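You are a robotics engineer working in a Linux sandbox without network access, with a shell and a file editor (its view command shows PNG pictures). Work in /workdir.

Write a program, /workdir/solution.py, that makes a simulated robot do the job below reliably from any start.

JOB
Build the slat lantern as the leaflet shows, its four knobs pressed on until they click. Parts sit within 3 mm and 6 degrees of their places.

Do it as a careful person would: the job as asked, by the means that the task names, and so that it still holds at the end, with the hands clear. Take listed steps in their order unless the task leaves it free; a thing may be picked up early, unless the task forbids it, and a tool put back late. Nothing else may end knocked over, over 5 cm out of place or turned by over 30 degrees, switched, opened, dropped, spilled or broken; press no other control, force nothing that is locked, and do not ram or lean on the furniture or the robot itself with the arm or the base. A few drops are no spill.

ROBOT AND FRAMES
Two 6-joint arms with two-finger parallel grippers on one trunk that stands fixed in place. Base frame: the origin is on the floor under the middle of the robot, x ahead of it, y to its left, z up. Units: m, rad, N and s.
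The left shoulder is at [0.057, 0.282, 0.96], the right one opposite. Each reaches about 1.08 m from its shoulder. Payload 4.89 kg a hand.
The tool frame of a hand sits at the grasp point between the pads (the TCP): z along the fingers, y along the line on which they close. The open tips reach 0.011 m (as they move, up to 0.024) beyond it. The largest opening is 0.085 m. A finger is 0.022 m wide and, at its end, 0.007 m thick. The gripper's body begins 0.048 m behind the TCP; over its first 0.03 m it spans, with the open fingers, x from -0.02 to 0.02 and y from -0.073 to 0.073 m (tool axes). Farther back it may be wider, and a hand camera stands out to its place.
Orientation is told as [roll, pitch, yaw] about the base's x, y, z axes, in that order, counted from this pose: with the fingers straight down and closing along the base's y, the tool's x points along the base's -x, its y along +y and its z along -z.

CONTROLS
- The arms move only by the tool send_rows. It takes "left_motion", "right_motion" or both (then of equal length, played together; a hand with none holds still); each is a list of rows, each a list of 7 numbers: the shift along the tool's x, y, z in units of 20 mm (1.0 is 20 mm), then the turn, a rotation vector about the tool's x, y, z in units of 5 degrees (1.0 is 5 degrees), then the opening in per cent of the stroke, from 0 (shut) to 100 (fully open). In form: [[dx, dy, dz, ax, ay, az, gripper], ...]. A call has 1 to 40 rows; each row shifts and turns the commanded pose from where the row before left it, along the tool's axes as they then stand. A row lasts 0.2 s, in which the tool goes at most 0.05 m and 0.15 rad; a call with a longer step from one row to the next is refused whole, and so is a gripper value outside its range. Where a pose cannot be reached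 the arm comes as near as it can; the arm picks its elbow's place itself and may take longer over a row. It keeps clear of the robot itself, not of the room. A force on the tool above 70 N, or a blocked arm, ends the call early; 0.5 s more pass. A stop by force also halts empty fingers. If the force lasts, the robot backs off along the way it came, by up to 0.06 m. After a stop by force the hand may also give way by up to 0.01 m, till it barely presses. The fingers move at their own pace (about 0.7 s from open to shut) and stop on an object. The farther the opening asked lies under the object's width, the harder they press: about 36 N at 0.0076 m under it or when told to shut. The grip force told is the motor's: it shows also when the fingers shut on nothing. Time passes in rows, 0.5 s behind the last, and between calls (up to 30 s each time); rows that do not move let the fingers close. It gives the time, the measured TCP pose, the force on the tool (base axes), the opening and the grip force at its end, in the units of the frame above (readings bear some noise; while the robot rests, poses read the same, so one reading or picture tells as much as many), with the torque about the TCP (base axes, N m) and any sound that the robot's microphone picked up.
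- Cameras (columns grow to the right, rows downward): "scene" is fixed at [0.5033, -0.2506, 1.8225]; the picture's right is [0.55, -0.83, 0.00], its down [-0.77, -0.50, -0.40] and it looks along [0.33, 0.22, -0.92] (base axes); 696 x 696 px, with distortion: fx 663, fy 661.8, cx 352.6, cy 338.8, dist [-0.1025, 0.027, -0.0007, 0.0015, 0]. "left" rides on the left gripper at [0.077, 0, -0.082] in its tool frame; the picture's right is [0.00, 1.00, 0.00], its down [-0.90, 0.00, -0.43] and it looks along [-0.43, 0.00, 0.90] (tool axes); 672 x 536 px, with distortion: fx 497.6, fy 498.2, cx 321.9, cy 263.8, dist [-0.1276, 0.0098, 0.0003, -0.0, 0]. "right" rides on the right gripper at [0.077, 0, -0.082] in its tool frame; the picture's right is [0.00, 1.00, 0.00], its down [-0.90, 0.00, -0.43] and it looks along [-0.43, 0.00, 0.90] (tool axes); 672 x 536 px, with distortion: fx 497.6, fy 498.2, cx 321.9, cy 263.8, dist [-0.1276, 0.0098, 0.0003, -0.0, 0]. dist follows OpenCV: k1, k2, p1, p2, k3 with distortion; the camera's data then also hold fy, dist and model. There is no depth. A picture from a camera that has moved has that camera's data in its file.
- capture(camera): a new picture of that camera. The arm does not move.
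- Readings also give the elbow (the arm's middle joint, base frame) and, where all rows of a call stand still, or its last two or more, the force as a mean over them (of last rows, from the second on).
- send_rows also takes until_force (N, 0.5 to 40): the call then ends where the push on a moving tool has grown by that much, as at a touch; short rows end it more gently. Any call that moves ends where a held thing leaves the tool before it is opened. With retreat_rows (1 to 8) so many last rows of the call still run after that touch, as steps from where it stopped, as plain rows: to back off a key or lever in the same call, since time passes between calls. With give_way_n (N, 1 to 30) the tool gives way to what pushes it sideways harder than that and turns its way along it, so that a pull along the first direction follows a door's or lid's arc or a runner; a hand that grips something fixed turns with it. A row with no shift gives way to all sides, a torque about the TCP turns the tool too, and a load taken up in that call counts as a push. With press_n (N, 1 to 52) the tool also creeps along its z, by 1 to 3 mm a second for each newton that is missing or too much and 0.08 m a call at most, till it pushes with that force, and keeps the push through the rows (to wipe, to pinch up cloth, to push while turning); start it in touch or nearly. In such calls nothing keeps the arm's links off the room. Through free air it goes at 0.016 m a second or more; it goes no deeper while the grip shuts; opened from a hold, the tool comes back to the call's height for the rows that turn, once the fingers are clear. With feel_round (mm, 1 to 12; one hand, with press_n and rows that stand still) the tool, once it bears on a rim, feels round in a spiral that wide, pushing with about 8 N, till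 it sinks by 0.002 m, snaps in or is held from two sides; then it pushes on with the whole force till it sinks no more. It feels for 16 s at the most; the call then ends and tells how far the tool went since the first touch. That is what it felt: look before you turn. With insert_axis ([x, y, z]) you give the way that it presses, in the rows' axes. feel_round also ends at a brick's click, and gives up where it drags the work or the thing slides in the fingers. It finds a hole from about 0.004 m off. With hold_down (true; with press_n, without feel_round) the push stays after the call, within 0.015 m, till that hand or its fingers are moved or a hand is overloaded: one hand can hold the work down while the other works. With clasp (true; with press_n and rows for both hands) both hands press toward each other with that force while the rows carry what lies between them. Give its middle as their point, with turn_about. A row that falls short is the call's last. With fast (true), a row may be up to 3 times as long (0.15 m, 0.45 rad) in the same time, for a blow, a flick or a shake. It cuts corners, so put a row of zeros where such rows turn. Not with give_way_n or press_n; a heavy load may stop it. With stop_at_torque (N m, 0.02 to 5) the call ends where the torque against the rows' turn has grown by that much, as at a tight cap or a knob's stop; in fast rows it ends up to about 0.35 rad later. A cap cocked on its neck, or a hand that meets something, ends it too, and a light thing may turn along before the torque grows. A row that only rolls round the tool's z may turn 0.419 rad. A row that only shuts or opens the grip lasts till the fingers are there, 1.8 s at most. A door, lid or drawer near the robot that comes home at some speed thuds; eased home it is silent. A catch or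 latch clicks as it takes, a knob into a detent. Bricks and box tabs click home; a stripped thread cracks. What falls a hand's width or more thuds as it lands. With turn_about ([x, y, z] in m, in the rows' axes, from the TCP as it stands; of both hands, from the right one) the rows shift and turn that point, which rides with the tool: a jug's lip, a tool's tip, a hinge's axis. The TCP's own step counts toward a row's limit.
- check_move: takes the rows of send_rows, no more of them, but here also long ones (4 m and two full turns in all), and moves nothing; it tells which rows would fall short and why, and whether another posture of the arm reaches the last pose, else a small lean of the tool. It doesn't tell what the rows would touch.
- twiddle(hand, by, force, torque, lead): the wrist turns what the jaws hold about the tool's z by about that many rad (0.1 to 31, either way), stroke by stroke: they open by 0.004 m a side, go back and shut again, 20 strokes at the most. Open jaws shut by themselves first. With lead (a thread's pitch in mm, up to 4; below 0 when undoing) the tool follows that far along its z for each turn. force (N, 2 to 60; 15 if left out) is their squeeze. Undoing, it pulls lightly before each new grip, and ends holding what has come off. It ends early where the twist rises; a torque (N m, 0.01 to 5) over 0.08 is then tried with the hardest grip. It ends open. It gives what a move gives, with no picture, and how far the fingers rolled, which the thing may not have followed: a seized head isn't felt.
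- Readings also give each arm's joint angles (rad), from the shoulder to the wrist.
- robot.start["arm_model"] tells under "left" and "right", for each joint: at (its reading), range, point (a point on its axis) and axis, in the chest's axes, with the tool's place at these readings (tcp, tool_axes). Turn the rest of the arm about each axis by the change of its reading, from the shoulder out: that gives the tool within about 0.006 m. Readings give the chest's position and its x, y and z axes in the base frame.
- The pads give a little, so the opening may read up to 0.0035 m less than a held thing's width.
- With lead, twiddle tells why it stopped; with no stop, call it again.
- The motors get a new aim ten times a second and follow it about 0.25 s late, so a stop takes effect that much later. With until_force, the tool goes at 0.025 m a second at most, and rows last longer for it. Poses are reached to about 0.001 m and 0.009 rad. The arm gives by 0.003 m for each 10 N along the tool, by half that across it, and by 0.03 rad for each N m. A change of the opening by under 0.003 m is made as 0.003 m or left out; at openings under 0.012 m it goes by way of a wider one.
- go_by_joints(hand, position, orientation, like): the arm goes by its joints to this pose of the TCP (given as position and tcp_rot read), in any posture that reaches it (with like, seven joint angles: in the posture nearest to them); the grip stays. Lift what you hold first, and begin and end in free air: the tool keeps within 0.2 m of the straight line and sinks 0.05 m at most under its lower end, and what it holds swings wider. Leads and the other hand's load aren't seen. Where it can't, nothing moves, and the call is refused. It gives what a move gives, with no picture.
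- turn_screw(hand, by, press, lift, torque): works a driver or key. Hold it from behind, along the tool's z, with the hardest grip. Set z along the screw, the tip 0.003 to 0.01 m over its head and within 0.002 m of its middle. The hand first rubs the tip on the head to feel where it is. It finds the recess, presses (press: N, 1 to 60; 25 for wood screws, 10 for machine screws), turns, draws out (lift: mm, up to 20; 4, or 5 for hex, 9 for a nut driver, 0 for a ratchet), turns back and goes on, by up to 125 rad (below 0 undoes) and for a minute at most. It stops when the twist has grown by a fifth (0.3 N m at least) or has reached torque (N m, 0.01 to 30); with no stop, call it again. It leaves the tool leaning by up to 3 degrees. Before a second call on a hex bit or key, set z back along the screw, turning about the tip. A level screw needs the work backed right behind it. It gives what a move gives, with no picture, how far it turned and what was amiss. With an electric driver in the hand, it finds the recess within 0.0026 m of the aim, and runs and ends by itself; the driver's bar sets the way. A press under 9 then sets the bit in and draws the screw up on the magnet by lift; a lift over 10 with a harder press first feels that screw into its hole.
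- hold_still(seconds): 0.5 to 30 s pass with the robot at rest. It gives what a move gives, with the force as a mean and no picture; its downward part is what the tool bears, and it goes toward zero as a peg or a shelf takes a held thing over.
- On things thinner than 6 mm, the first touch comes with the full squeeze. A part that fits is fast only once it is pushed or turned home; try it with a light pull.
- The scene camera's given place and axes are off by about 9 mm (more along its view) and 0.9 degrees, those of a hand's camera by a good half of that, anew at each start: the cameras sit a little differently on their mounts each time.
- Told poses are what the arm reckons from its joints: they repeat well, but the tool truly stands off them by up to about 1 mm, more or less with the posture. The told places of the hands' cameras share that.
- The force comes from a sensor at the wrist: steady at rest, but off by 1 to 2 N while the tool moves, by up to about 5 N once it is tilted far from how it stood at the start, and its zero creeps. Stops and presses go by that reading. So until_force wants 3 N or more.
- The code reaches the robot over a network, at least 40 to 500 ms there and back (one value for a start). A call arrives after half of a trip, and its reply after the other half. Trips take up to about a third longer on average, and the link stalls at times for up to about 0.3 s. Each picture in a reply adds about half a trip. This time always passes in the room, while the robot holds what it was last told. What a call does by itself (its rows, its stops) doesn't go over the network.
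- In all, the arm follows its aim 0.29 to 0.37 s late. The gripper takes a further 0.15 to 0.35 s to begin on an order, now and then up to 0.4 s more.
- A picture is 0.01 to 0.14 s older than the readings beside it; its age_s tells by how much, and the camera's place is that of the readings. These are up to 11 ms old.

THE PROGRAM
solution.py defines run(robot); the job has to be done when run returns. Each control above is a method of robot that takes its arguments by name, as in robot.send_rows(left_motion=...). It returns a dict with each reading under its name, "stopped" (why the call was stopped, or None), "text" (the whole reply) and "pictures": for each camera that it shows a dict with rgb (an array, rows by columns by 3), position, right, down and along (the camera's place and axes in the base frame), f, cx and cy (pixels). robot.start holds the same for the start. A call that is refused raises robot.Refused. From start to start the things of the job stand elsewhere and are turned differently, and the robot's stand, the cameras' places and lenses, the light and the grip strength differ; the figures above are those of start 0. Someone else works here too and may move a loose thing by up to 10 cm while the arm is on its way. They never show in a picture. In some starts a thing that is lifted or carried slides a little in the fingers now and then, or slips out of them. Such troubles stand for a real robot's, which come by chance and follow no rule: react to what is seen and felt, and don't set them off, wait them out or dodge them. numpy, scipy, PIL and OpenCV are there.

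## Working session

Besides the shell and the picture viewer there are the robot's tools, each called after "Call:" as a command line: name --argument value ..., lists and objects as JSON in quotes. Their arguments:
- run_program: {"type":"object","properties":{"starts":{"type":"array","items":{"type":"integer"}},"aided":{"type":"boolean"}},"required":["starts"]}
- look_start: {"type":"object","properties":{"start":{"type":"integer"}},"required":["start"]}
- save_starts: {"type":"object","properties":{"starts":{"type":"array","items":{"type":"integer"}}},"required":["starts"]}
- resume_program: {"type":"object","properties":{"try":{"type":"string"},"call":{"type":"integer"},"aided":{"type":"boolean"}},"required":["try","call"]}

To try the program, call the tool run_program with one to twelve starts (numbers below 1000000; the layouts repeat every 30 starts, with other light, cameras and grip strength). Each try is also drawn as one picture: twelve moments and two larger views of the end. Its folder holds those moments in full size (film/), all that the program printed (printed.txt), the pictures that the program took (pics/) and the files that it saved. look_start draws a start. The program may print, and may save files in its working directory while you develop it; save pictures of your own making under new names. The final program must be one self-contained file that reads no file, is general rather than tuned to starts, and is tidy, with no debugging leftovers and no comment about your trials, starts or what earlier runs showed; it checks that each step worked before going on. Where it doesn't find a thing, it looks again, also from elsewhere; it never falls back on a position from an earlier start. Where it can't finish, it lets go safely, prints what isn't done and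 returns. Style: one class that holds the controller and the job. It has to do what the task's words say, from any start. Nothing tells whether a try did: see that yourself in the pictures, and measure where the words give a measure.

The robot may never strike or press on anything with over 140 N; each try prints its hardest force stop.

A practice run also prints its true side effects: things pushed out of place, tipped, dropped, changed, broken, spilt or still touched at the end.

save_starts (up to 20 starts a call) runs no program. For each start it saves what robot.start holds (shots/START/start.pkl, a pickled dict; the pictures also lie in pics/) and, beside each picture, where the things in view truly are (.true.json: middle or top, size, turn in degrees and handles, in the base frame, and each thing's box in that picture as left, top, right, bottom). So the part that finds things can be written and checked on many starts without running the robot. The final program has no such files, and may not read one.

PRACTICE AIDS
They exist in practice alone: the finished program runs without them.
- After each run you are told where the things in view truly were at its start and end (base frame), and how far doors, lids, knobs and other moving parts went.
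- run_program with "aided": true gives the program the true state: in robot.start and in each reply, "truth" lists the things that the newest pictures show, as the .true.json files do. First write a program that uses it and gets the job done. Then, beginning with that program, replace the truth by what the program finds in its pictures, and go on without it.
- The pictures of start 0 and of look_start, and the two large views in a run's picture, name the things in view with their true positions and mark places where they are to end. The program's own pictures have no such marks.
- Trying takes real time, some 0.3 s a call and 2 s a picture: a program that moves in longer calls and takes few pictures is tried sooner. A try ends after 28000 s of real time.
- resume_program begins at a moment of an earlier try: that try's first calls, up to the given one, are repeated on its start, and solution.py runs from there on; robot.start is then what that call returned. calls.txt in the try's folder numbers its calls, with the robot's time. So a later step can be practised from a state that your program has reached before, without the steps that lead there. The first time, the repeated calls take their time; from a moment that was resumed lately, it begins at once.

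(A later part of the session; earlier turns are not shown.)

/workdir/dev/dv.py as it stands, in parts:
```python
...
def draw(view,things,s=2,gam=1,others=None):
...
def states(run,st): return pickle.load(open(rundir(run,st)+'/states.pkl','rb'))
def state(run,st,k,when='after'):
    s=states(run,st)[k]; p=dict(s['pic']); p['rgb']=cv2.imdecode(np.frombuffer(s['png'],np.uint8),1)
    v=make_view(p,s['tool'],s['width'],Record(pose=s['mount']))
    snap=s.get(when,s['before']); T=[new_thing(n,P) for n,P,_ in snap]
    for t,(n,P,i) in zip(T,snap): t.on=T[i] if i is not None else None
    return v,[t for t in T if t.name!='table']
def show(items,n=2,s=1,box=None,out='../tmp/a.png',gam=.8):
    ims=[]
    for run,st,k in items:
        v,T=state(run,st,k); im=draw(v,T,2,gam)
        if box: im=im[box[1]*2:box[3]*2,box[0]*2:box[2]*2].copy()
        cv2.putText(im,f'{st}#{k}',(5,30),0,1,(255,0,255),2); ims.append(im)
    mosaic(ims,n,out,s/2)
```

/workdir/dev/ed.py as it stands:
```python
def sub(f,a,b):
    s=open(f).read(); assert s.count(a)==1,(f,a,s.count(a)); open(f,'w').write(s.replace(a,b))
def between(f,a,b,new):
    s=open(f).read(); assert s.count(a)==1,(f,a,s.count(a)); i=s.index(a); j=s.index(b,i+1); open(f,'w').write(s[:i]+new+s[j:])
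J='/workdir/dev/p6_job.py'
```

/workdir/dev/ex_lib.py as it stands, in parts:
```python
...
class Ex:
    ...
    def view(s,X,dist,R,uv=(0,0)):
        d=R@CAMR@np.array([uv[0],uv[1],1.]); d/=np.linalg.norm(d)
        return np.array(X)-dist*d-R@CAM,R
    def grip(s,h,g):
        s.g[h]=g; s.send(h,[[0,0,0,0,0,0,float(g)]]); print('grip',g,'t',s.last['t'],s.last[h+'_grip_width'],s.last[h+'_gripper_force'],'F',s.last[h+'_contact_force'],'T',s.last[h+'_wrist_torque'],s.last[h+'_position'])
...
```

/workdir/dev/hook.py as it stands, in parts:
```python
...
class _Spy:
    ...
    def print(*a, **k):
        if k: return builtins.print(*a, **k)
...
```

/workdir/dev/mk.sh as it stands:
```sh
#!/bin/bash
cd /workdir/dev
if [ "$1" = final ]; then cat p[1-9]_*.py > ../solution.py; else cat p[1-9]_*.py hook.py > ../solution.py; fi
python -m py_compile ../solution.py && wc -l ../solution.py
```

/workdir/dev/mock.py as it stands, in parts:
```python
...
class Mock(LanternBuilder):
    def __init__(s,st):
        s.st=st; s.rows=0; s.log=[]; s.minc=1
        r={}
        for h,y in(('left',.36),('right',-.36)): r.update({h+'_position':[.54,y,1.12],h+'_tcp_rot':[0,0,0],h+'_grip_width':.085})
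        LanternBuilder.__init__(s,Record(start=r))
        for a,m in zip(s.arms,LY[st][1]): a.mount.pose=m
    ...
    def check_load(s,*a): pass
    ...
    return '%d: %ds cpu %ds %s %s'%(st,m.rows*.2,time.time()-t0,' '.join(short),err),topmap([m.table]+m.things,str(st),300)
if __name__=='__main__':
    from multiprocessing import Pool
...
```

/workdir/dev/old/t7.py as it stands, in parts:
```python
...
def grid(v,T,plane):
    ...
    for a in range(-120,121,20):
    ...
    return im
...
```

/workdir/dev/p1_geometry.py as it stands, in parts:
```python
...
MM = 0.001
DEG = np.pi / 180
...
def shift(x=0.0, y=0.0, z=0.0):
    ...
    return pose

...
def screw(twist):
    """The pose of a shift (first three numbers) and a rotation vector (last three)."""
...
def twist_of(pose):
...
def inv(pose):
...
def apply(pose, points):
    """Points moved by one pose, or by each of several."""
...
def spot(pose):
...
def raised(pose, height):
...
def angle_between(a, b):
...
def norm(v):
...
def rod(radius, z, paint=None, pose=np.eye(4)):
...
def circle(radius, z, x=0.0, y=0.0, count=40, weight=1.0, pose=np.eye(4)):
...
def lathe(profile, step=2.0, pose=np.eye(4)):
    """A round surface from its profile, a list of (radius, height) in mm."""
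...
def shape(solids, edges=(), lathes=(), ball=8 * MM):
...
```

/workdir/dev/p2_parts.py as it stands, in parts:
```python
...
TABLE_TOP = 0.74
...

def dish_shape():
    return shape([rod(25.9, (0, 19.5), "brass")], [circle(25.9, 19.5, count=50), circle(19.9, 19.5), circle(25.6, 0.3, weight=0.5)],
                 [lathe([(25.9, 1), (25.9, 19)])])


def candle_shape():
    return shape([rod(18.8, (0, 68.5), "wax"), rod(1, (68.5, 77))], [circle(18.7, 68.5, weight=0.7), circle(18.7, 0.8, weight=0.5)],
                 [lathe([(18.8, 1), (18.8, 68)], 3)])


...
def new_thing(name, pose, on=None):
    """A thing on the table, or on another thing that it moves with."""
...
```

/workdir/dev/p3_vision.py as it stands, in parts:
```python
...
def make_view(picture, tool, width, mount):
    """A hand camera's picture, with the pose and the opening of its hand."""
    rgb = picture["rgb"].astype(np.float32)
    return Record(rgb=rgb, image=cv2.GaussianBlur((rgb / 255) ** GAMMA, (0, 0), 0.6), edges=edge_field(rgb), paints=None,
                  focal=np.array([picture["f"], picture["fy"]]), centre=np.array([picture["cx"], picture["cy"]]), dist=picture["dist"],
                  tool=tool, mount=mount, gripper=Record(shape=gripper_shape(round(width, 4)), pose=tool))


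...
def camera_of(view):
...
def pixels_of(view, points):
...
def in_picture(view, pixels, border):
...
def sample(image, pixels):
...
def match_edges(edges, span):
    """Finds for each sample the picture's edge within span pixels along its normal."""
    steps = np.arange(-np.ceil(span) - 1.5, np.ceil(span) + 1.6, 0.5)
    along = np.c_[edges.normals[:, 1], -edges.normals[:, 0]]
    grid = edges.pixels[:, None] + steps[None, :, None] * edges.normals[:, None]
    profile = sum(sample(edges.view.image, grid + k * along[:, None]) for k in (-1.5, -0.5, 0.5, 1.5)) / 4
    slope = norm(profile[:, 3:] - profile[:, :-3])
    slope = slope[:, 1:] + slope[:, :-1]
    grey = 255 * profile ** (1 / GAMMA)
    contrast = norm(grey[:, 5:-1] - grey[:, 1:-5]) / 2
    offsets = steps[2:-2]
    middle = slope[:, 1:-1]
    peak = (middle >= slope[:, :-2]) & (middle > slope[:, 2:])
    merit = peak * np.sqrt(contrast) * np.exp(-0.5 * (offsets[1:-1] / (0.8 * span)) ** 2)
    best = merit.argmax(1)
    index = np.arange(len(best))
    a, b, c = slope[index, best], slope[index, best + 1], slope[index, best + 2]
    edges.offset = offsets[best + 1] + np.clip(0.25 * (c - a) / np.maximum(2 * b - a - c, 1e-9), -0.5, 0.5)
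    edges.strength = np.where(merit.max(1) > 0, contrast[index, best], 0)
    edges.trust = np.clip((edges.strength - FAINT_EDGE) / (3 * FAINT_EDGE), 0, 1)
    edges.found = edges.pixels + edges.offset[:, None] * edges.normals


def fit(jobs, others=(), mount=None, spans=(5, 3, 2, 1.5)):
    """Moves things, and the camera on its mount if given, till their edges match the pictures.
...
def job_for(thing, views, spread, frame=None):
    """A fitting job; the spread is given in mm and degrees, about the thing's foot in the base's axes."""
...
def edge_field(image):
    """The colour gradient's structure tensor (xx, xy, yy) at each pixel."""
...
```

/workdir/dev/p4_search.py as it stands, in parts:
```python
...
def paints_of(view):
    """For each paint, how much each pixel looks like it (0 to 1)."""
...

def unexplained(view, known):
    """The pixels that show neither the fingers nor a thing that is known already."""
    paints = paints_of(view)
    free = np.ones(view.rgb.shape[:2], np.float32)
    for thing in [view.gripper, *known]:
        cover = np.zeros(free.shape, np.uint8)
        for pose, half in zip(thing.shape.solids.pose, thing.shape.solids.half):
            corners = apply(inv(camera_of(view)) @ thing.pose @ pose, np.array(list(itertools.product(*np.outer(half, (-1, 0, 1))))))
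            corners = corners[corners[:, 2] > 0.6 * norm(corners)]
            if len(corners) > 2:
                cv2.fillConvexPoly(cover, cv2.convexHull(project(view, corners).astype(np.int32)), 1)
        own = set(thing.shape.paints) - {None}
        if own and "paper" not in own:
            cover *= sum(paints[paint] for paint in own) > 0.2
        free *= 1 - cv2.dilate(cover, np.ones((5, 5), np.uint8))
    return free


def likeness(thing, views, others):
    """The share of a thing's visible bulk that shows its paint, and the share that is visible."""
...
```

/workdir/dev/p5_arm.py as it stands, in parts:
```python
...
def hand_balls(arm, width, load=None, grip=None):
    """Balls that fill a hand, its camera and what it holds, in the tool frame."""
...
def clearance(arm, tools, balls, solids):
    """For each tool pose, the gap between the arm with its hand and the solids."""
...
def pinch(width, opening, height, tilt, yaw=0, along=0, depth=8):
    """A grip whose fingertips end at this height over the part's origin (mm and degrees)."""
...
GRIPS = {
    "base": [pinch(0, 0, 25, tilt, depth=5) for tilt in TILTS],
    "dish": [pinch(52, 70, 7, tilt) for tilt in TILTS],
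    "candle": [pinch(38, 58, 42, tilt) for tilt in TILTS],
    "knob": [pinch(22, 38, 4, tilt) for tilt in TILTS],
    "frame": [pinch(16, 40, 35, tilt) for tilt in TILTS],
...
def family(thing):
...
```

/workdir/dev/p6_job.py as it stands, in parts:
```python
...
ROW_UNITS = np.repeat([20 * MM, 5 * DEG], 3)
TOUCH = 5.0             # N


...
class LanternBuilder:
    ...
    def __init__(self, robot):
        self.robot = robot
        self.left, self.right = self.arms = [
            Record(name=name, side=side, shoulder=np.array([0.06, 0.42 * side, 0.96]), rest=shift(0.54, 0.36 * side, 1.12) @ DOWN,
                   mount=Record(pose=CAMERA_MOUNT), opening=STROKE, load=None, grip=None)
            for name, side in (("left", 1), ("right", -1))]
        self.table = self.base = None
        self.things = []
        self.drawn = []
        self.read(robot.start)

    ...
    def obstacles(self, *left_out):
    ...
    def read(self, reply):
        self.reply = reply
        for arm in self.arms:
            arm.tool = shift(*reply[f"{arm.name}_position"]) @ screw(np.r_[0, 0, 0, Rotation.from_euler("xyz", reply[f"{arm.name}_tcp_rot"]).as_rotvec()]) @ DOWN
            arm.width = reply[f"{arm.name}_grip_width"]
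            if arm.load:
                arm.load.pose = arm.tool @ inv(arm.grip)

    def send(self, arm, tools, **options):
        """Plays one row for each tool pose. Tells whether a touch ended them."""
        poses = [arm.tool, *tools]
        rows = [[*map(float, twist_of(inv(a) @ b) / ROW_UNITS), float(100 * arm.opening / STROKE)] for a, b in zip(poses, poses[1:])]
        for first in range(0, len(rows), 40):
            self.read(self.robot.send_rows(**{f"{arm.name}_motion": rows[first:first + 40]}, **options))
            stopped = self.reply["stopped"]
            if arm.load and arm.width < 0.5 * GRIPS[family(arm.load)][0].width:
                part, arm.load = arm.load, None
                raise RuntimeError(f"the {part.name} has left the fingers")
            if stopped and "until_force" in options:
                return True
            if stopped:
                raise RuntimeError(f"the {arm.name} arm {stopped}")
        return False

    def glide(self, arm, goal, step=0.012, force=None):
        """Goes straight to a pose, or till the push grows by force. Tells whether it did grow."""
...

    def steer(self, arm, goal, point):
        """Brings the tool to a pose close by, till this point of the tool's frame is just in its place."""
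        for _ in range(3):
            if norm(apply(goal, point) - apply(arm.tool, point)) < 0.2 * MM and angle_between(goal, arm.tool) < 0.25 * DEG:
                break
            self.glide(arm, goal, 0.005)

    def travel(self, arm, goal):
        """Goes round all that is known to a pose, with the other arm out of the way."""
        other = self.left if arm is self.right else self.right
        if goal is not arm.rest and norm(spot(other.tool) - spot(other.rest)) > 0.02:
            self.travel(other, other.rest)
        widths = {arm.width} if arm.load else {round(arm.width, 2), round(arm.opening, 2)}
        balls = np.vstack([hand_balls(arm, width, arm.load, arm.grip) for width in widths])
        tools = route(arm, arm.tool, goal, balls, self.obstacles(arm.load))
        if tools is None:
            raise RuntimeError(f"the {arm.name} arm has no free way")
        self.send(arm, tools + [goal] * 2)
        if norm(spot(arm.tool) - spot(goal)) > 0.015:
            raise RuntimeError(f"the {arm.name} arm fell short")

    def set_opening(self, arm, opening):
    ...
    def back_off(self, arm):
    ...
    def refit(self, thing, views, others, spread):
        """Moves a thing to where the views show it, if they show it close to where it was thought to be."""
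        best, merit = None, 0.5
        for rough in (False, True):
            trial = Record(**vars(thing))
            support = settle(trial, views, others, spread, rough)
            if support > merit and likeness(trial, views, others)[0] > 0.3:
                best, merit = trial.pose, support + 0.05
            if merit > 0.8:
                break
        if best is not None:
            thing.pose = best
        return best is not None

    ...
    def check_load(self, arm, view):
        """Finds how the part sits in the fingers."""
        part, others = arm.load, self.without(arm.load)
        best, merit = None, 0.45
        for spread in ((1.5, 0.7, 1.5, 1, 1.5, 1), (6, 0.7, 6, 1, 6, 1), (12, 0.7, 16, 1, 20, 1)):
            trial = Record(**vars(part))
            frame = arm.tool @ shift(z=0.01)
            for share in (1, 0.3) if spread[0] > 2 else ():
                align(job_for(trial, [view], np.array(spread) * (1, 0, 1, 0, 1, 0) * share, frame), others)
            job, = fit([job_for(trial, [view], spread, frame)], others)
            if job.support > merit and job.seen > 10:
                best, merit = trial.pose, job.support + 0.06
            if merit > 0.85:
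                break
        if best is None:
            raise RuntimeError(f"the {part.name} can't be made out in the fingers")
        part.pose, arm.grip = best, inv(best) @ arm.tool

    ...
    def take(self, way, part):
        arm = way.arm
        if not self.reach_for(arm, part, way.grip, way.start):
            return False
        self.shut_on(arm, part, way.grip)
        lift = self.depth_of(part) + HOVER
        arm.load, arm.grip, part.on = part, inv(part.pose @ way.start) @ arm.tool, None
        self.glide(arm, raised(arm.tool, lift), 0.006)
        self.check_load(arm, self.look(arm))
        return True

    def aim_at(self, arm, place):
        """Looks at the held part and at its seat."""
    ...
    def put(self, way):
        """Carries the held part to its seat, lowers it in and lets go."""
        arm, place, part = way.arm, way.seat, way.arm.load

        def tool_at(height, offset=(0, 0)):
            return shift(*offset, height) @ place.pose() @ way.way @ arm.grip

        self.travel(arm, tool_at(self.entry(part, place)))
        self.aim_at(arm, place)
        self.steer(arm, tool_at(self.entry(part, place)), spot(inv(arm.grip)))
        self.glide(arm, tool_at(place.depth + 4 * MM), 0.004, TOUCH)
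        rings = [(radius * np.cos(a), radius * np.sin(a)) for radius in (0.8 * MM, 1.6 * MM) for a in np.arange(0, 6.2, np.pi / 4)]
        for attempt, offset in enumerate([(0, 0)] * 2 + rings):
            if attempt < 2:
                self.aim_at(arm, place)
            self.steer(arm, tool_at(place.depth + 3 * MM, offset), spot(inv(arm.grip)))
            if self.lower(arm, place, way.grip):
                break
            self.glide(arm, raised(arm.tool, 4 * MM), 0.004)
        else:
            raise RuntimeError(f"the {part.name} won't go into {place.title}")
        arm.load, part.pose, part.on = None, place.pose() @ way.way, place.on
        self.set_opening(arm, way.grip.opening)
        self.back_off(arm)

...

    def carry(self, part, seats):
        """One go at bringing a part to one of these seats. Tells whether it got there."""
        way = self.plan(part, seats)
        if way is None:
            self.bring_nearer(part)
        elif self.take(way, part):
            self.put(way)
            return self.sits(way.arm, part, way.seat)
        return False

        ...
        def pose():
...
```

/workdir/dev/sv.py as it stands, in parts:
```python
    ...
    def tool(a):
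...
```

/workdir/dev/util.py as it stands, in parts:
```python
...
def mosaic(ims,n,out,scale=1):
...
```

View /workdir/tmp/a.png

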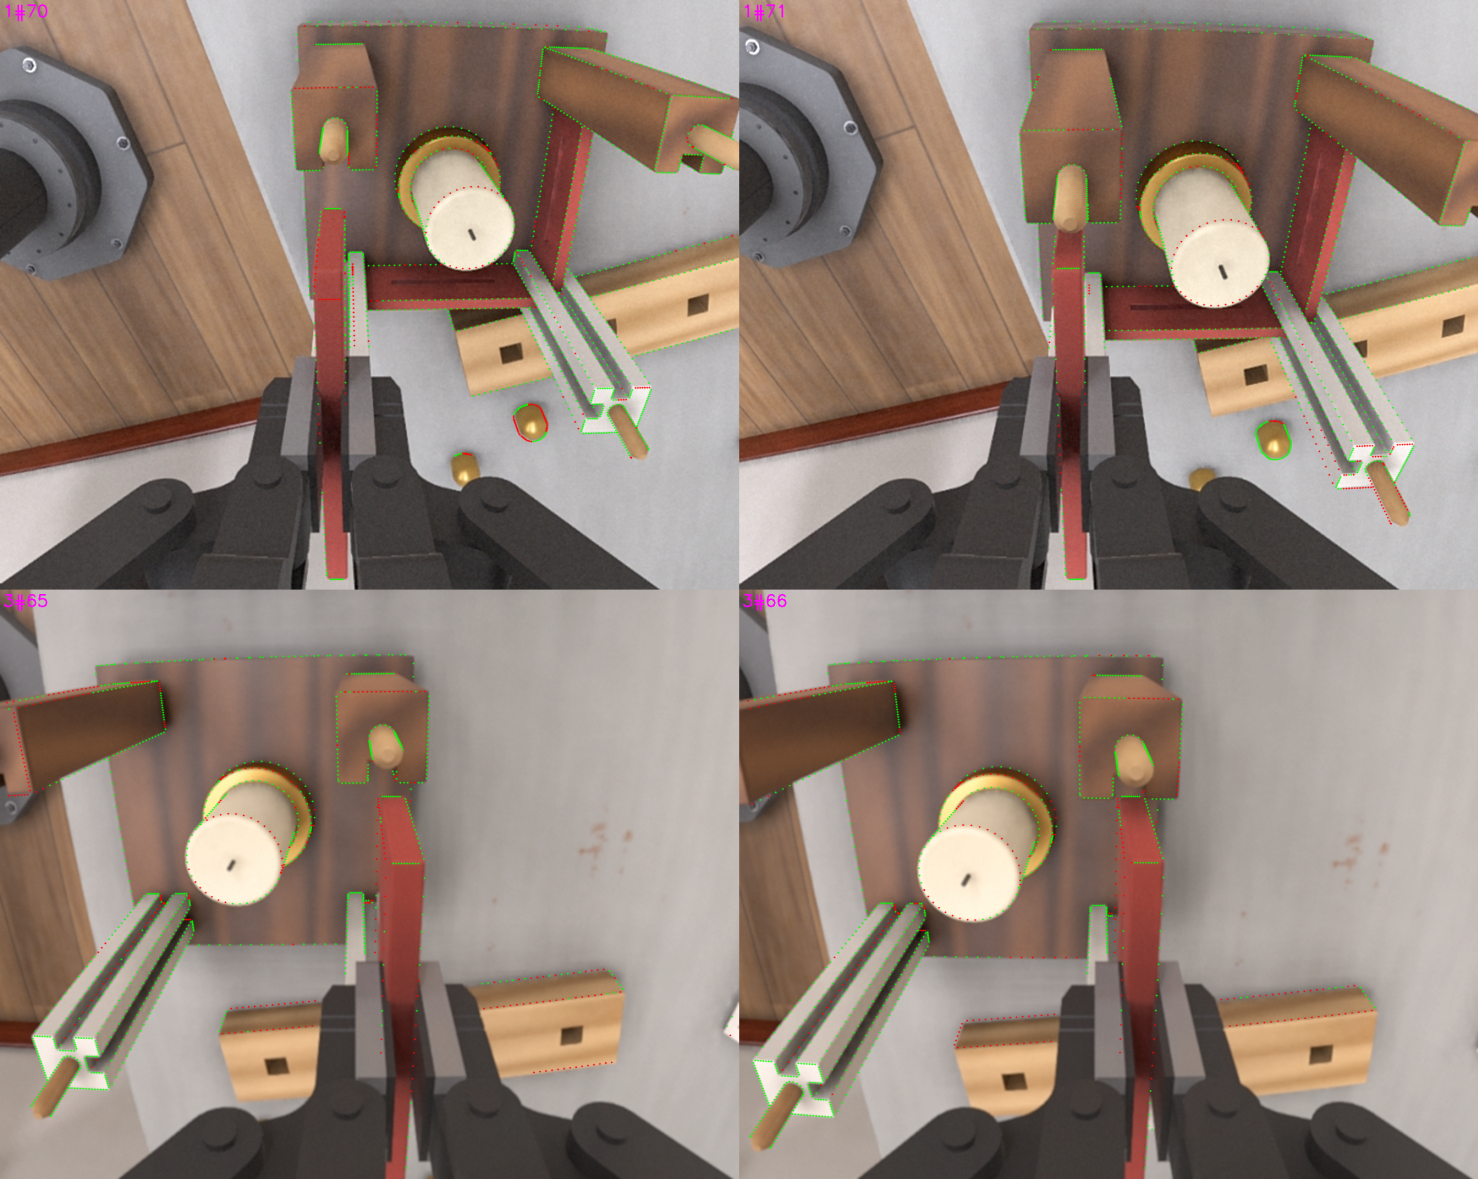

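```bash
cd /workdir/dev && python -c "
from dv import *
ims=[]
for st,k in((1,69),(3,64),(1,62)):
  for w in('before','after'):
    v,T=state(10,st,k,w); held=[t for t in T if t.name=='red slat' and t.on is None]
    im=draw(v,held,3,.7,others=[]); ims.append(im[3*120:,3*250:3*440])
mosaic(ims,6,'../tmp/a.png',.56)
"
```

```text
(no output)
```

View /workdir/tmp/a.png

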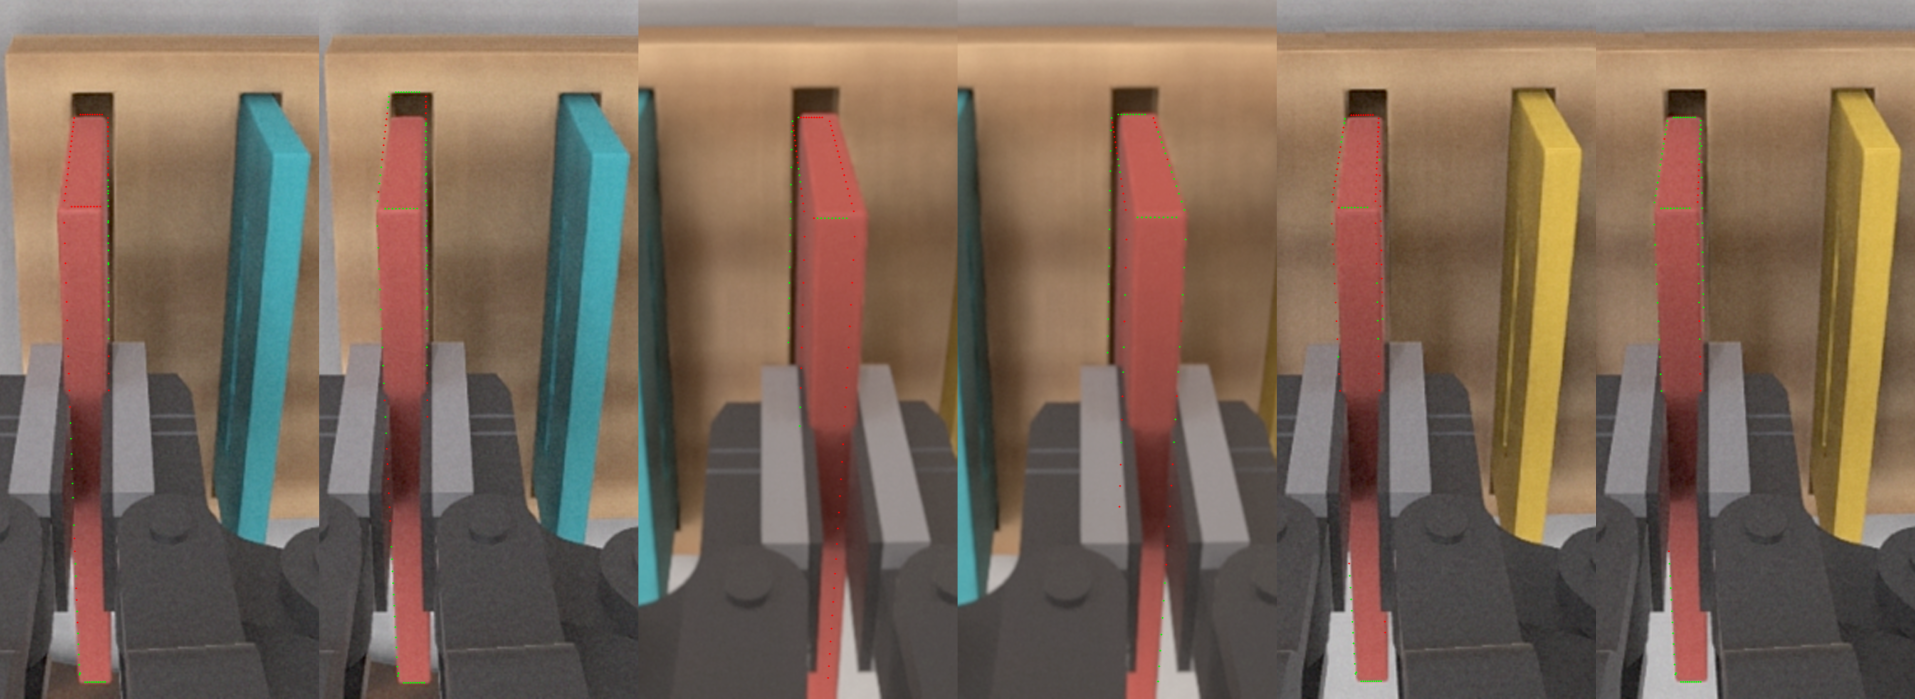

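```bash
cd /workdir/dev && cat > t20.py <<'EOF'
from dv import *
def grey(view):
    tone = np.log(cv2.GaussianBlur(view.rgb, (0, 0), 1.0) + 8); tone[..., ::2] -= tone[..., 1:2]; tone = tone[..., (0, 2, 1)]
    pixels = pixels_of(view, np.array(list(itertools.product(np.arange(0.68, 0.97, 0.01), np.arange(-0.6, 0.6, 0.01), [TABLE_TOP]))))
    for k,patch in enumerate((tone[tuple(pixels[in_picture(view, pixels, 2), ::-1].T.astype(int))], tone[::8, ::8].reshape(-1, 3))):
        patch = patch[(np.abs(patch[:, :2]) < 0.17).all(1) & (patch[:, 2] > 4.5)]
        if len(patch) > 40: return np.median(patch,0),len(patch),k
np.set_printoptions(precision=3)
for st,ks in((0,(2,3,4,10,12,14,16,18,20,21,22,23)),(1,(2,3,4,12,16,23,26,28,29,30,35,36))):
    for k in ks:
        v,T=state(10,st,k); print(st,k,states(10,st)[k]['cam'],*grey(v), [(t.name,round(likeness(t,[v],T)[0],2)) for t in T if t.name in('base','candle','dish') and likeness(t,[v],T)[1]>.1])
show([(10,0,23),(10,0,21),(10,1,28),(10,1,14)],2,1)
EOF
python t20.py
```

```text
0 2 right [ 0.035 -0.03   5.128] 1423 0 []
0 3 right [ 0.033 -0.032  5.179] 1362 0 []
0 4 right [ 0.038 -0.033  5.09 ] 809 0 [('base', np.float64(0.63)), ('dish', np.float64(0.84))]
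0 10 right [ 0.034 -0.033  5.142] 551 0 [('dish', np.float64(0.84))]
0 12 right [ 0.033 -0.03   4.998] 205 0 [('dish', np.float64(0.6))]
0 14 right [ 0.043 -0.032  4.915] 81 0 [('base', np.float64(0.59)), ('dish', np.float64(0.63))]
0 16 right [ 0.036 -0.029  5.175] 297 0 [('base', np.float64(0.69)), ('dish', np.float64(0.86))]
0 18 right [ 0.033 -0.033  5.095] 494 0 [('candle', np.float64(1.0))]
0 20 right [ 0.033 -0.034  5.132] 418 0 [('candle', np.float64(0.95))]
0 21 right [ 0.042 -0.032  5.073] 206 0 [('base', np.float64(0.68)), ('dish', np.float64(0.86)), ('candle', np.float64(0.84))]
0 22 right [ 0.041 -0.031  5.061] 187 0 [('base', np.float64(0.7)), ('dish', np.float64(0.94)), ('candle', np.float64(0.84))]
0 23 right [ 0.035 -0.029  5.286] 581 0 [('base', np.float64(0.63)), ('candle', np.float64(0.21))]
1 2 right [-0.055  0.043  5.164] 1603 0 []
1 3 right [-0.057  0.043  5.175] 1543 0 []
1 4 right [-0.051  0.04   5.021] 919 0 [('base', np.float64(0.41)), ('candle', np.float64(0.98))]
1 12 right [-0.057  0.045  5.05 ] 119 0 [('dish', np.float64(0.65))]
1 16 right [-0.055  0.048  5.21 ] 395 0 [('base', np.float64(0.63)), ('dish', np.float64(0.85))]
1 23 right [-0.055  0.048  5.239] 668 0 [('base', np.float64(0.57)), ('candle', np.float64(0.91))]
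1 26 right [-0.051  0.039  5.101] 643 0 [('base', np.float64(0.57)), ('candle', np.float64(0.33))]
1 28 right [-0.042  0.036  5.09 ] 525 0 [('base', np.float64(0.13)), ('candle', np.float64(0.38))]
1 29 right [-0.048  0.036  5.049] 486 0 [('base', np.float64(0.13)), ('candle', np.float64(0.34))]
1 30 right [-0.054  0.047  5.218] 924 0 [('base', np.float64(0.54)), ('candle', np.float64(0.65))]
1 35 right [-0.036  0.028  5.168] 323 0 [('base', np.float64(0.7)), ('candle', np.float64(0.47))]
1 36 right [-0.035  0.026  5.105] 281 0 [('base', np.float64(0.71)), ('candle', np.float64(0.49))]
```

View /workdir/tmp/a.png

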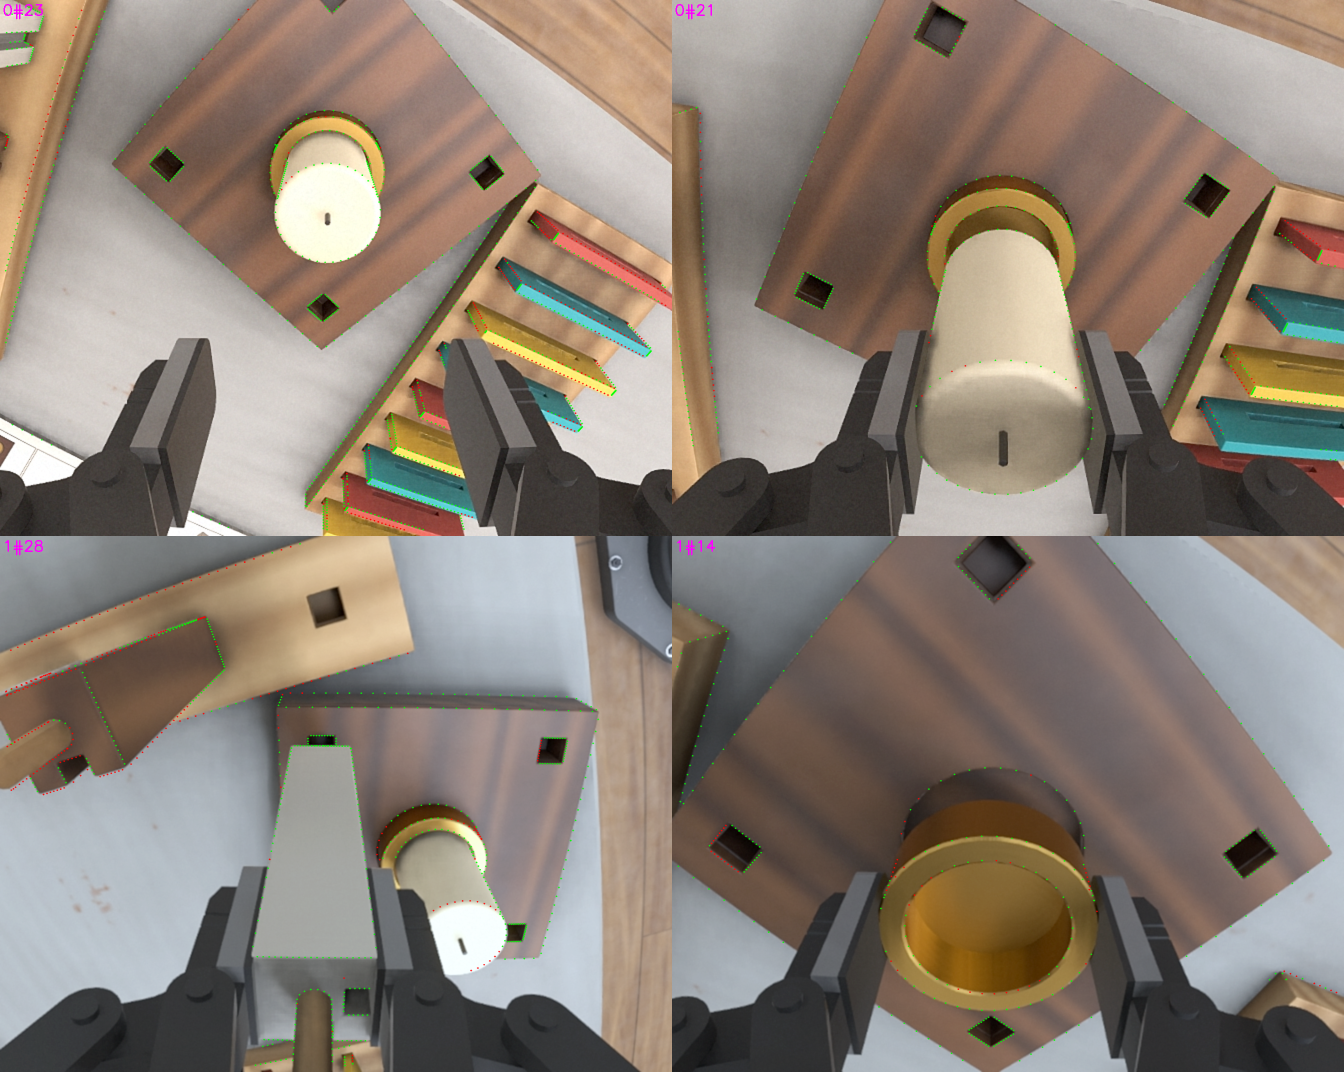

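```bash
cd /workdir/dev && python -c "
from dv import *
ims=[]
for st,k,w in((1,13,'before'),(0,13,'before'),(0,12,'after'),(1,16,'after')):
    v,T=state(10,st,k,w); held=[t for t in T if t.name=='dish']
    c=pixels_of(v,spot(held[0].pose)[None]+.012*Z)[0].astype(int)*3
    im=draw(v,held,3,.8,others=[]); ims.append(im[max(0,c[1]-400):c[1]+400,c[0]-400:c[0]+400])
mosaic(ims,2,'../tmp/a.png',.8)
"
```

```text
(no output)
```

View /workdir/tmp/a.png

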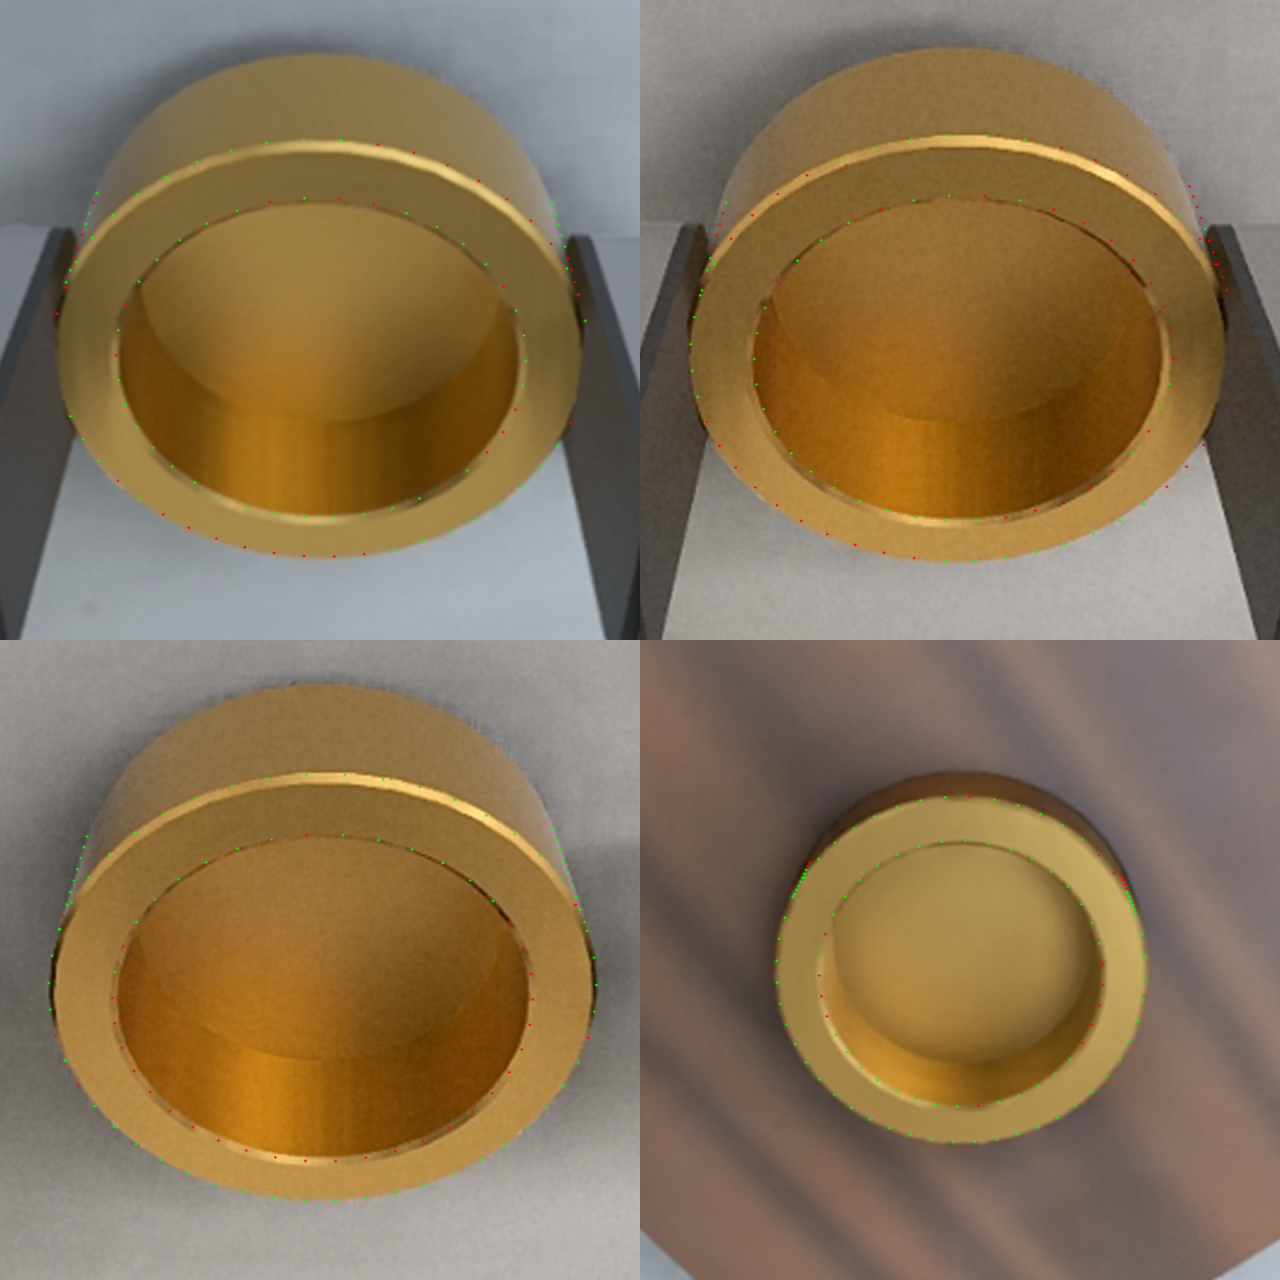

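```bash
cd /workdir/dev && cat > t21.py <<'EOF'
from dv import *
D=[]
for st in(0,1,3):
    for k,s in enumerate(states(10,st)[:30]):
        v,T=state(10,st,k); d=[t for t in T if t.name=='dish']
        if d and 'take' in s['stack']+'' or d and 'put' in s['stack']:
            if norm(spot(d[0].pose)-spot(camera_of(v)))<.2 and norm(spot(d[0].pose)-spot([t for t in T if t.name=='candle'][0].pose))>.1: D.append((v,d[0].pose))
print(len(D))
def mk(R,H,c,ri,zi,f):
    return shape([rod(R-c,(0,zi),'brass'),rod(R,(c,H-c),'brass')],[circle(ri,zi,weight=.6),circle(R-c/2,H-c/2,count=50,weight=f)],[lathe([(R-c,0),(R,c),(R,H-c),(R-c,H)])])
def score(p):
    f=mk(*p); S=[];Zs=[]
    for v,P in D:
        t=Record(name='dish',shape=f,pose=P); j,=fit([job_for(t,[v],(1,1,1,.3,.3,0))]); S.append(j.support); Zs.append(j.change[2])
    return np.mean(S),np.mean(Zs)*1e3,np.min(S)
p=[26,20,.7,20.3,19.7,.3]; b=score(p); print(b)
for it in range(2):
  for i,d in((1,.3),(2,.2),(3,.15),(4,.2)):
    for sg in(1,-1):
        while 1:
            q=list(p); q[i]+=sg*d; s=score(q)
            if s[0]>b[0]: p,b=q,s
            else: break
  print(p,b)
EOF
OMP_NUM_THREADS=1 python t21.py
```

```text
14
(np.float64(0.7509439578851322), np.float64(-0.07793129907745577), np.float64(0.5352810225267519))
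[26, 20, 1.0999999999999999, 20.150000000000002, 19.5, 0.3] (np.float64(0.8074301577132373), np.float64(0.4962195677932691), np.float64(0.5790779293953686))
[26, 20, 1.0999999999999999, 20.150000000000002, 19.5, 0.3] (np.float64(0.8074301577132373), np.float64(0.4962195677932691), np.float64(0.5790779293953686))
```

```bash
cd /workdir/dev && python - <<'EOF'
from ed import *
between('p2_parts.py','def dish_shape():','def candle_shape','''def dish_shape():
    return shape([rod(25.1, (0, 19.6), "brass"), rod(26, (0.9, 19.1), "brass")],
                 [circle(20.15, 19.6, weight=0.6), circle(25.55, 19.55, count=50, weight=0.3)],
                 [lathe([(25.1, 0), (26, 0.9), (26, 19.1), (25.1, 20)])])


''')
V='p3_vision.py'
sub(V,'''edges=edge_field(rgb), paints=None,
''','''edges=edge_field(rgb),
                  heed=np.ones(rgb.shape[:2], np.float32), paints=None,
''')
sub(V,'''    slope = norm(profile[:, 3:] - profile[:, :-3])''','''    heed = sample(edges.view.heed, grid[:, 2:-2])
    slope = norm(profile[:, 3:] - profile[:, :-3])''')
sub(V,'contrast = norm(grey[:, 5:-1] - grey[:, 1:-5]) / 2','contrast = norm(grey[:, 5:-1] - grey[:, 1:-5]) / 2 * heed[:, 1:-1]')
sub('p4_search.py','def unexplained(view, known):','''def focused(view, paint):
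    """A view that shows only the edges that border on this paint."""
    heed = cv2.dilate(paints_of(view)[paint], np.ones((7, 7), np.uint8))
    return Record(**{**vars(view), "heed": heed, "edges": view.edges * heed[..., None] ** 2})


def unexplained(view, known):''')
sub(J,'if support > merit and likeness(trial, views, others)[0] > 0.3:','if support > merit and (support > 0.72 or likeness(trial, views, others)[0] > 0.3):')
sub(J,'''        best, merit = None, 0.45
''','''        view = focused(view, part.shape.paints[0]) if family(part) == "slat" else view
        best, merit = None, 0.45
''')
sub(J,'job.support + 0.06','job.support + 0.1')
sub(J,'''        arm.load, arm.grip, part.on = part, inv(part.pose @ way.start) @ arm.tool, None
''','''        off = twist_of(inv(part.pose @ way.start @ way.grip.pose) @ arm.tool)
        arm.load, arm.grip, part.on = part, way.grip.pose @ screw(off * PAD_PLANE), None
''')
sub(J,'np.array(spread) * (1, 0, 1, 0, 1, 0) * share','PAD_PLANE * spread * share')
sub(J,'TOUCH = 5.0             # N\n','TOUCH = 4.0             # N\nPAD_PLANE = np.array([1, 0, 1, 0, 1, 0])    # the ways in which a part can sit askew between the pads\n')
between(J,'    def steer(self','    def travel(','''    def steer(self, arm, goal, point):
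        """Brings the tool to a pose close by, till this point of the tool's frame is just in its place."""
        for _ in range(4):
            miss = apply(goal, point) - apply(arm.tool, point)
            if norm(miss[:2]) < 0.25 * MM and abs(miss[2]) < MM and angle_between(goal, arm.tool) < 0.3 * DEG:
                break
            self.glide(arm, between(arm.tool, goal, 1 if norm(miss) > 1.5 * MM else 0.6), 0.005)

''')
between(J,'        self.glide(arm, tool_at(place.depth + 4 * MM), 0.004, TOUCH)','    def carry(','''        over = place.depth + 3 * MM
        rings = [(radius * np.cos(a), radius * np.sin(a)) for radius in (0.8 * MM, 1.6 * MM) for a in np.arange(0, 6.2, np.pi / 4)]
        for attempt, offset in enumerate([(0, 0)] * 2 + rings):
            if not self.glide(arm, tool_at(over, offset), 0.004, TOUCH):
                if attempt < 2:
                    self.aim_at(arm, place)
                self.steer(arm, tool_at(over, offset), spot(inv(arm.grip)))
                if self.lower(arm, place, way.grip):
                    break
            height = part.pose[2, 3] - place.pose()[2, 3]
            over = max(over, height + 3 * MM)
            self.glide(arm, raised(arm.tool, over + MM - height), 0.004)
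        else:
            raise RuntimeError(f"the {part.name} won't go into {place.title}")
        arm.load, part.pose, part.on = None, place.pose() @ way.way, place.on
        self.set_opening(arm, way.grip.opening)
        self.back_off(arm)

    def lower(self, arm, place, grip):
        """Lowers the held part from just over its seat's mouth, as far as the hand has room. Tells whether it went in."""
        def height():
            return arm.load.pose[2, 3] - place.pose()[2, 3]

        def meets(level, step):
            return height() - level > MM and self.glide(arm, raised(arm.tool, level - height()), step, TOUCH)

        end = -3 * MM
        if place.fall:
            ends = np.arange(place.fall, end, -2 * MM)
            free = clearance(arm, [raised(arm.tool, e - height()) for e in ends], hand_balls(arm, grip.opening), self.obstacles(arm.load)) > 3.5 * MM
            end = ends[max(0, free.cumprod().sum() - 1)]
        if not meets(max(place.depth - 5 * MM, end), 0.002):
            for _ in range(3):
                if not meets(max(end, 4 * MM), 0.005) or arm.force[2] > 2 * TOUCH:
                    break
            meets(end, 0.002)
        return height() < max(end, 0) + np.clip(0.35 * place.depth, 2.2 * MM, 8 * MM)

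''')
sub(J,'''            arm.width = reply[f"{arm.name}_grip_width"]
''','''            arm.width, arm.force = reply[f"{arm.name}_grip_width"], reply[f"{arm.name}_contact_force"]
''')
sub('mock.py',"h+'_grip_width':.085}","h+'_grip_width':.085,h+'_contact_force':[0,0,0]}")
EOF
cat > t22.py <<'EOF'
from dv import *
class B(LanternBuilder):
    def __init__(s,T): s.things=T
def replay(run,st,k,grip=None):
    v,T=state(run,st,k,'before')
    part=min([t for t in T if t.on is None and family(t) in GRIPS and t.name!='base'],key=lambda t:norm(apply(t.pose,t.shape.balls[:,:3])-spot(v.tool)).min())
    g=inv(part.pose)@v.tool
    if grip is None:
        G=min(GRIPS[family(part)],key=lambda G:angle_between(G.pose,g)); grip=G.pose@screw(twist_of(inv(G.pose)@g)*PAD_PLANE)
    part.pose=v.tool@inv(grip); arm=Record(load=part,tool=v.tool,grip=grip); sup=[]
    import dv; f0=dv.fit
    def f(*a,**kw):
        o=f0(*a,**kw); sup.append('%.2f'%o[0].support); return o
    dv.fit=f
    try: B(T).check_load(arm,v)
    except RuntimeError as e: print(e)
    dv.fit=f0
    d=twist_of(inv(grip)@arm.grip); print(st,k,part.name,d[:3]*1e3,d[3:]/DEG,sup); return arm.grip
if __name__=='__main__':
  for st in(0,1,3):
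    g=None
    for k,s in enumerate(states(10,st)):
        if s['stack'].endswith('take/look'): g=replay(10,st,k)
        elif 'aim_at' in s['stack']: g=replay(10,st,k,g)
EOF
OMP_NUM_THREADS=1 python t22.py | grep -v post; ./mk.sh
```

```text
0 13 dish [ 0.61 -0.06  0.15] [-0.16 -0.37 -0.  ] ['0.84']
0 14 dish [ 0.05  0.12 -0.  ] [ 0.17 -0.14 -0.  ] ['0.87']
0 15 dish [ 0.01  0.05 -0.  ] [ 0.14 -0.02 -0.  ] ['0.84']
0 20 candle [-0.15  0.14  0.06] [0.54 0.41 0.  ] ['0.79']
0 21 candle [-0.06  0.16  0.13] [0.18 0.14 0.  ] ['0.90']
0 22 candle [-0.09  0.01  0.06] [-0.01  0.07 -0.  ] ['0.87']
1 13 dish [ 0.7 -0.1  0.1] [-0.14 -0.17 -0.  ] ['0.81']
1 14 dish [0.1  0.01 0.01] [-0.02 -0.26 -0.  ] ['0.86']
1 15 dish [0.02 0.11 0.02] [ 0.2  -0.11 -0.  ] ['0.84']
1 20 candle [-0.15 -0.04  0.38] [-0.34  0.31 -0.  ] ['0.69', '0.68', '0.45']
1 21 candle [ 0.03 -0.05 -0.07] [-0.06 -0.02 -0.  ] ['0.81']
1 22 candle [-0.04  0.03  0.03] [0.05 0.07 0.  ] ['0.78']
1 55 red slat [ 0.5   0.19 -0.69] [0.08 0.48 0.04] ['0.83']
1 56 red slat [-0.02 -0.05 -0.01] [-0.31  0.01  0.01] ['0.78']
1 57 red slat [ 0.06 -0.11 -0.13] [-0.49  0.06  0.03] ['0.85']
1 62 red slat [ 0.35  0.16 -0.43] [0.17 0.34 0.04] ['0.88']
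1 63 red slat [ 0.17 -0.24  0.06] [-0.26 -0.28 -0.36] ['0.89']
1 64 red slat [-0.17 -0.13  0.31] [-0.2 -0.2 -0.1] ['0.85']
1 69 red slat [ 0.45  0.34 -0.32] [0.58 0.16 0.1 ] ['0.95']
1 70 red slat [-0.04 -0.05  0.09] [-0.03  0.02 -0.05] ['0.79']
1 71 red slat [-0.06 -0.05  0.05] [-0.17 -0.02 -0.05] ['0.80']
the red slat can't be made out in the fingers
1 72 red slat [0. 0. 0.] [0. 0. 0.] ['0.00', '0.00', '0.00']
3 9 knob [-0.12 -0.04  0.1 ] [-0.02  0.01  0.  ] ['0.79']
3 10 knob [-0.2   0.01  0.31] [0.06 0.03 0.  ] ['0.93']
3 11 knob [ 0.06  0.06 -0.04] [-0.11  0.01 -0.  ] ['0.93']
3 20 dish [ 1.36 -0.02 -0.79] [-0.02  0.32  0.01] ['0.63', '0.77']
3 21 dish [ 0.01 -0.03  0.04] [-0.03 -0.04  0.01] ['0.81']
3 22 dish [-0.49  0.02 -0.08] [ 0.02  0.21 -0.01] ['0.86']
3 27 candle [-0.33  0.06  0.49] [0.08 0.26 0.  ] ['0.79']
3 28 candle [-0.14  0.07  0.16] [0.11 0.33 0.  ] ['0.84']
3 29 candle [ 0.15 -0.08 -0.09] [-0.1  -0.12 -0.  ] ['0.86']
3 64 red slat [-0.26 -0.13  0.15] [-0.29 -0.46  0.2 ] ['0.98']
3 65 red slat [-0.1  -0.03  0.13] [-0.12  0.12 -0.07] ['0.89']
3 66 red slat [-0.11  0.03 -0.02] [0.11 0.18 0.  ] ['0.81']
the red slat can't be made out in the fingers
3 67 red slat [0. 0. 0.] [0. 0. 0.] ['0.00', '0.00', '0.00']
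1720 ../solution.py
```

```bash
cd /workdir/dev && python - <<'EOF'
from ed import *
sub(J,'''        off = twist_of(inv(part.pose @ way.start @ way.grip.pose) @ arm.tool)
        arm.load, arm.grip, part.on = part, way.grip.pose @ screw(off * PAD_PLANE), None
''','''        arm.load, arm.pinch, arm.grip, part.on = part, way.grip, inv(part.pose @ way.start) @ arm.tool, None
''')
sub(J,'''            trial = Record(**vars(part))
            frame = arm.tool @ shift(z=0.01)
''','''            trial = new_thing(part.name, arm.tool @ inv(grip))
''')
sub(J,'''        best, merit = None, 0.45
''','''        grip = arm.pinch.pose @ screw(twist_of(inv(arm.pinch.pose) @ arm.grip) * PAD_PLANE)
        frame = arm.tool @ shift(z=0.01)
        best, merit = None, 0.45
''')
sub(J,'0.5 * GRIPS[family(arm.load)][0].width','0.5 * arm.pinch.width')
sub(J,'load=None, grip=None)','load=None, pinch=None, grip=None)')
EOF
./mk.sh
```

```text
1720 ../solution.py
```

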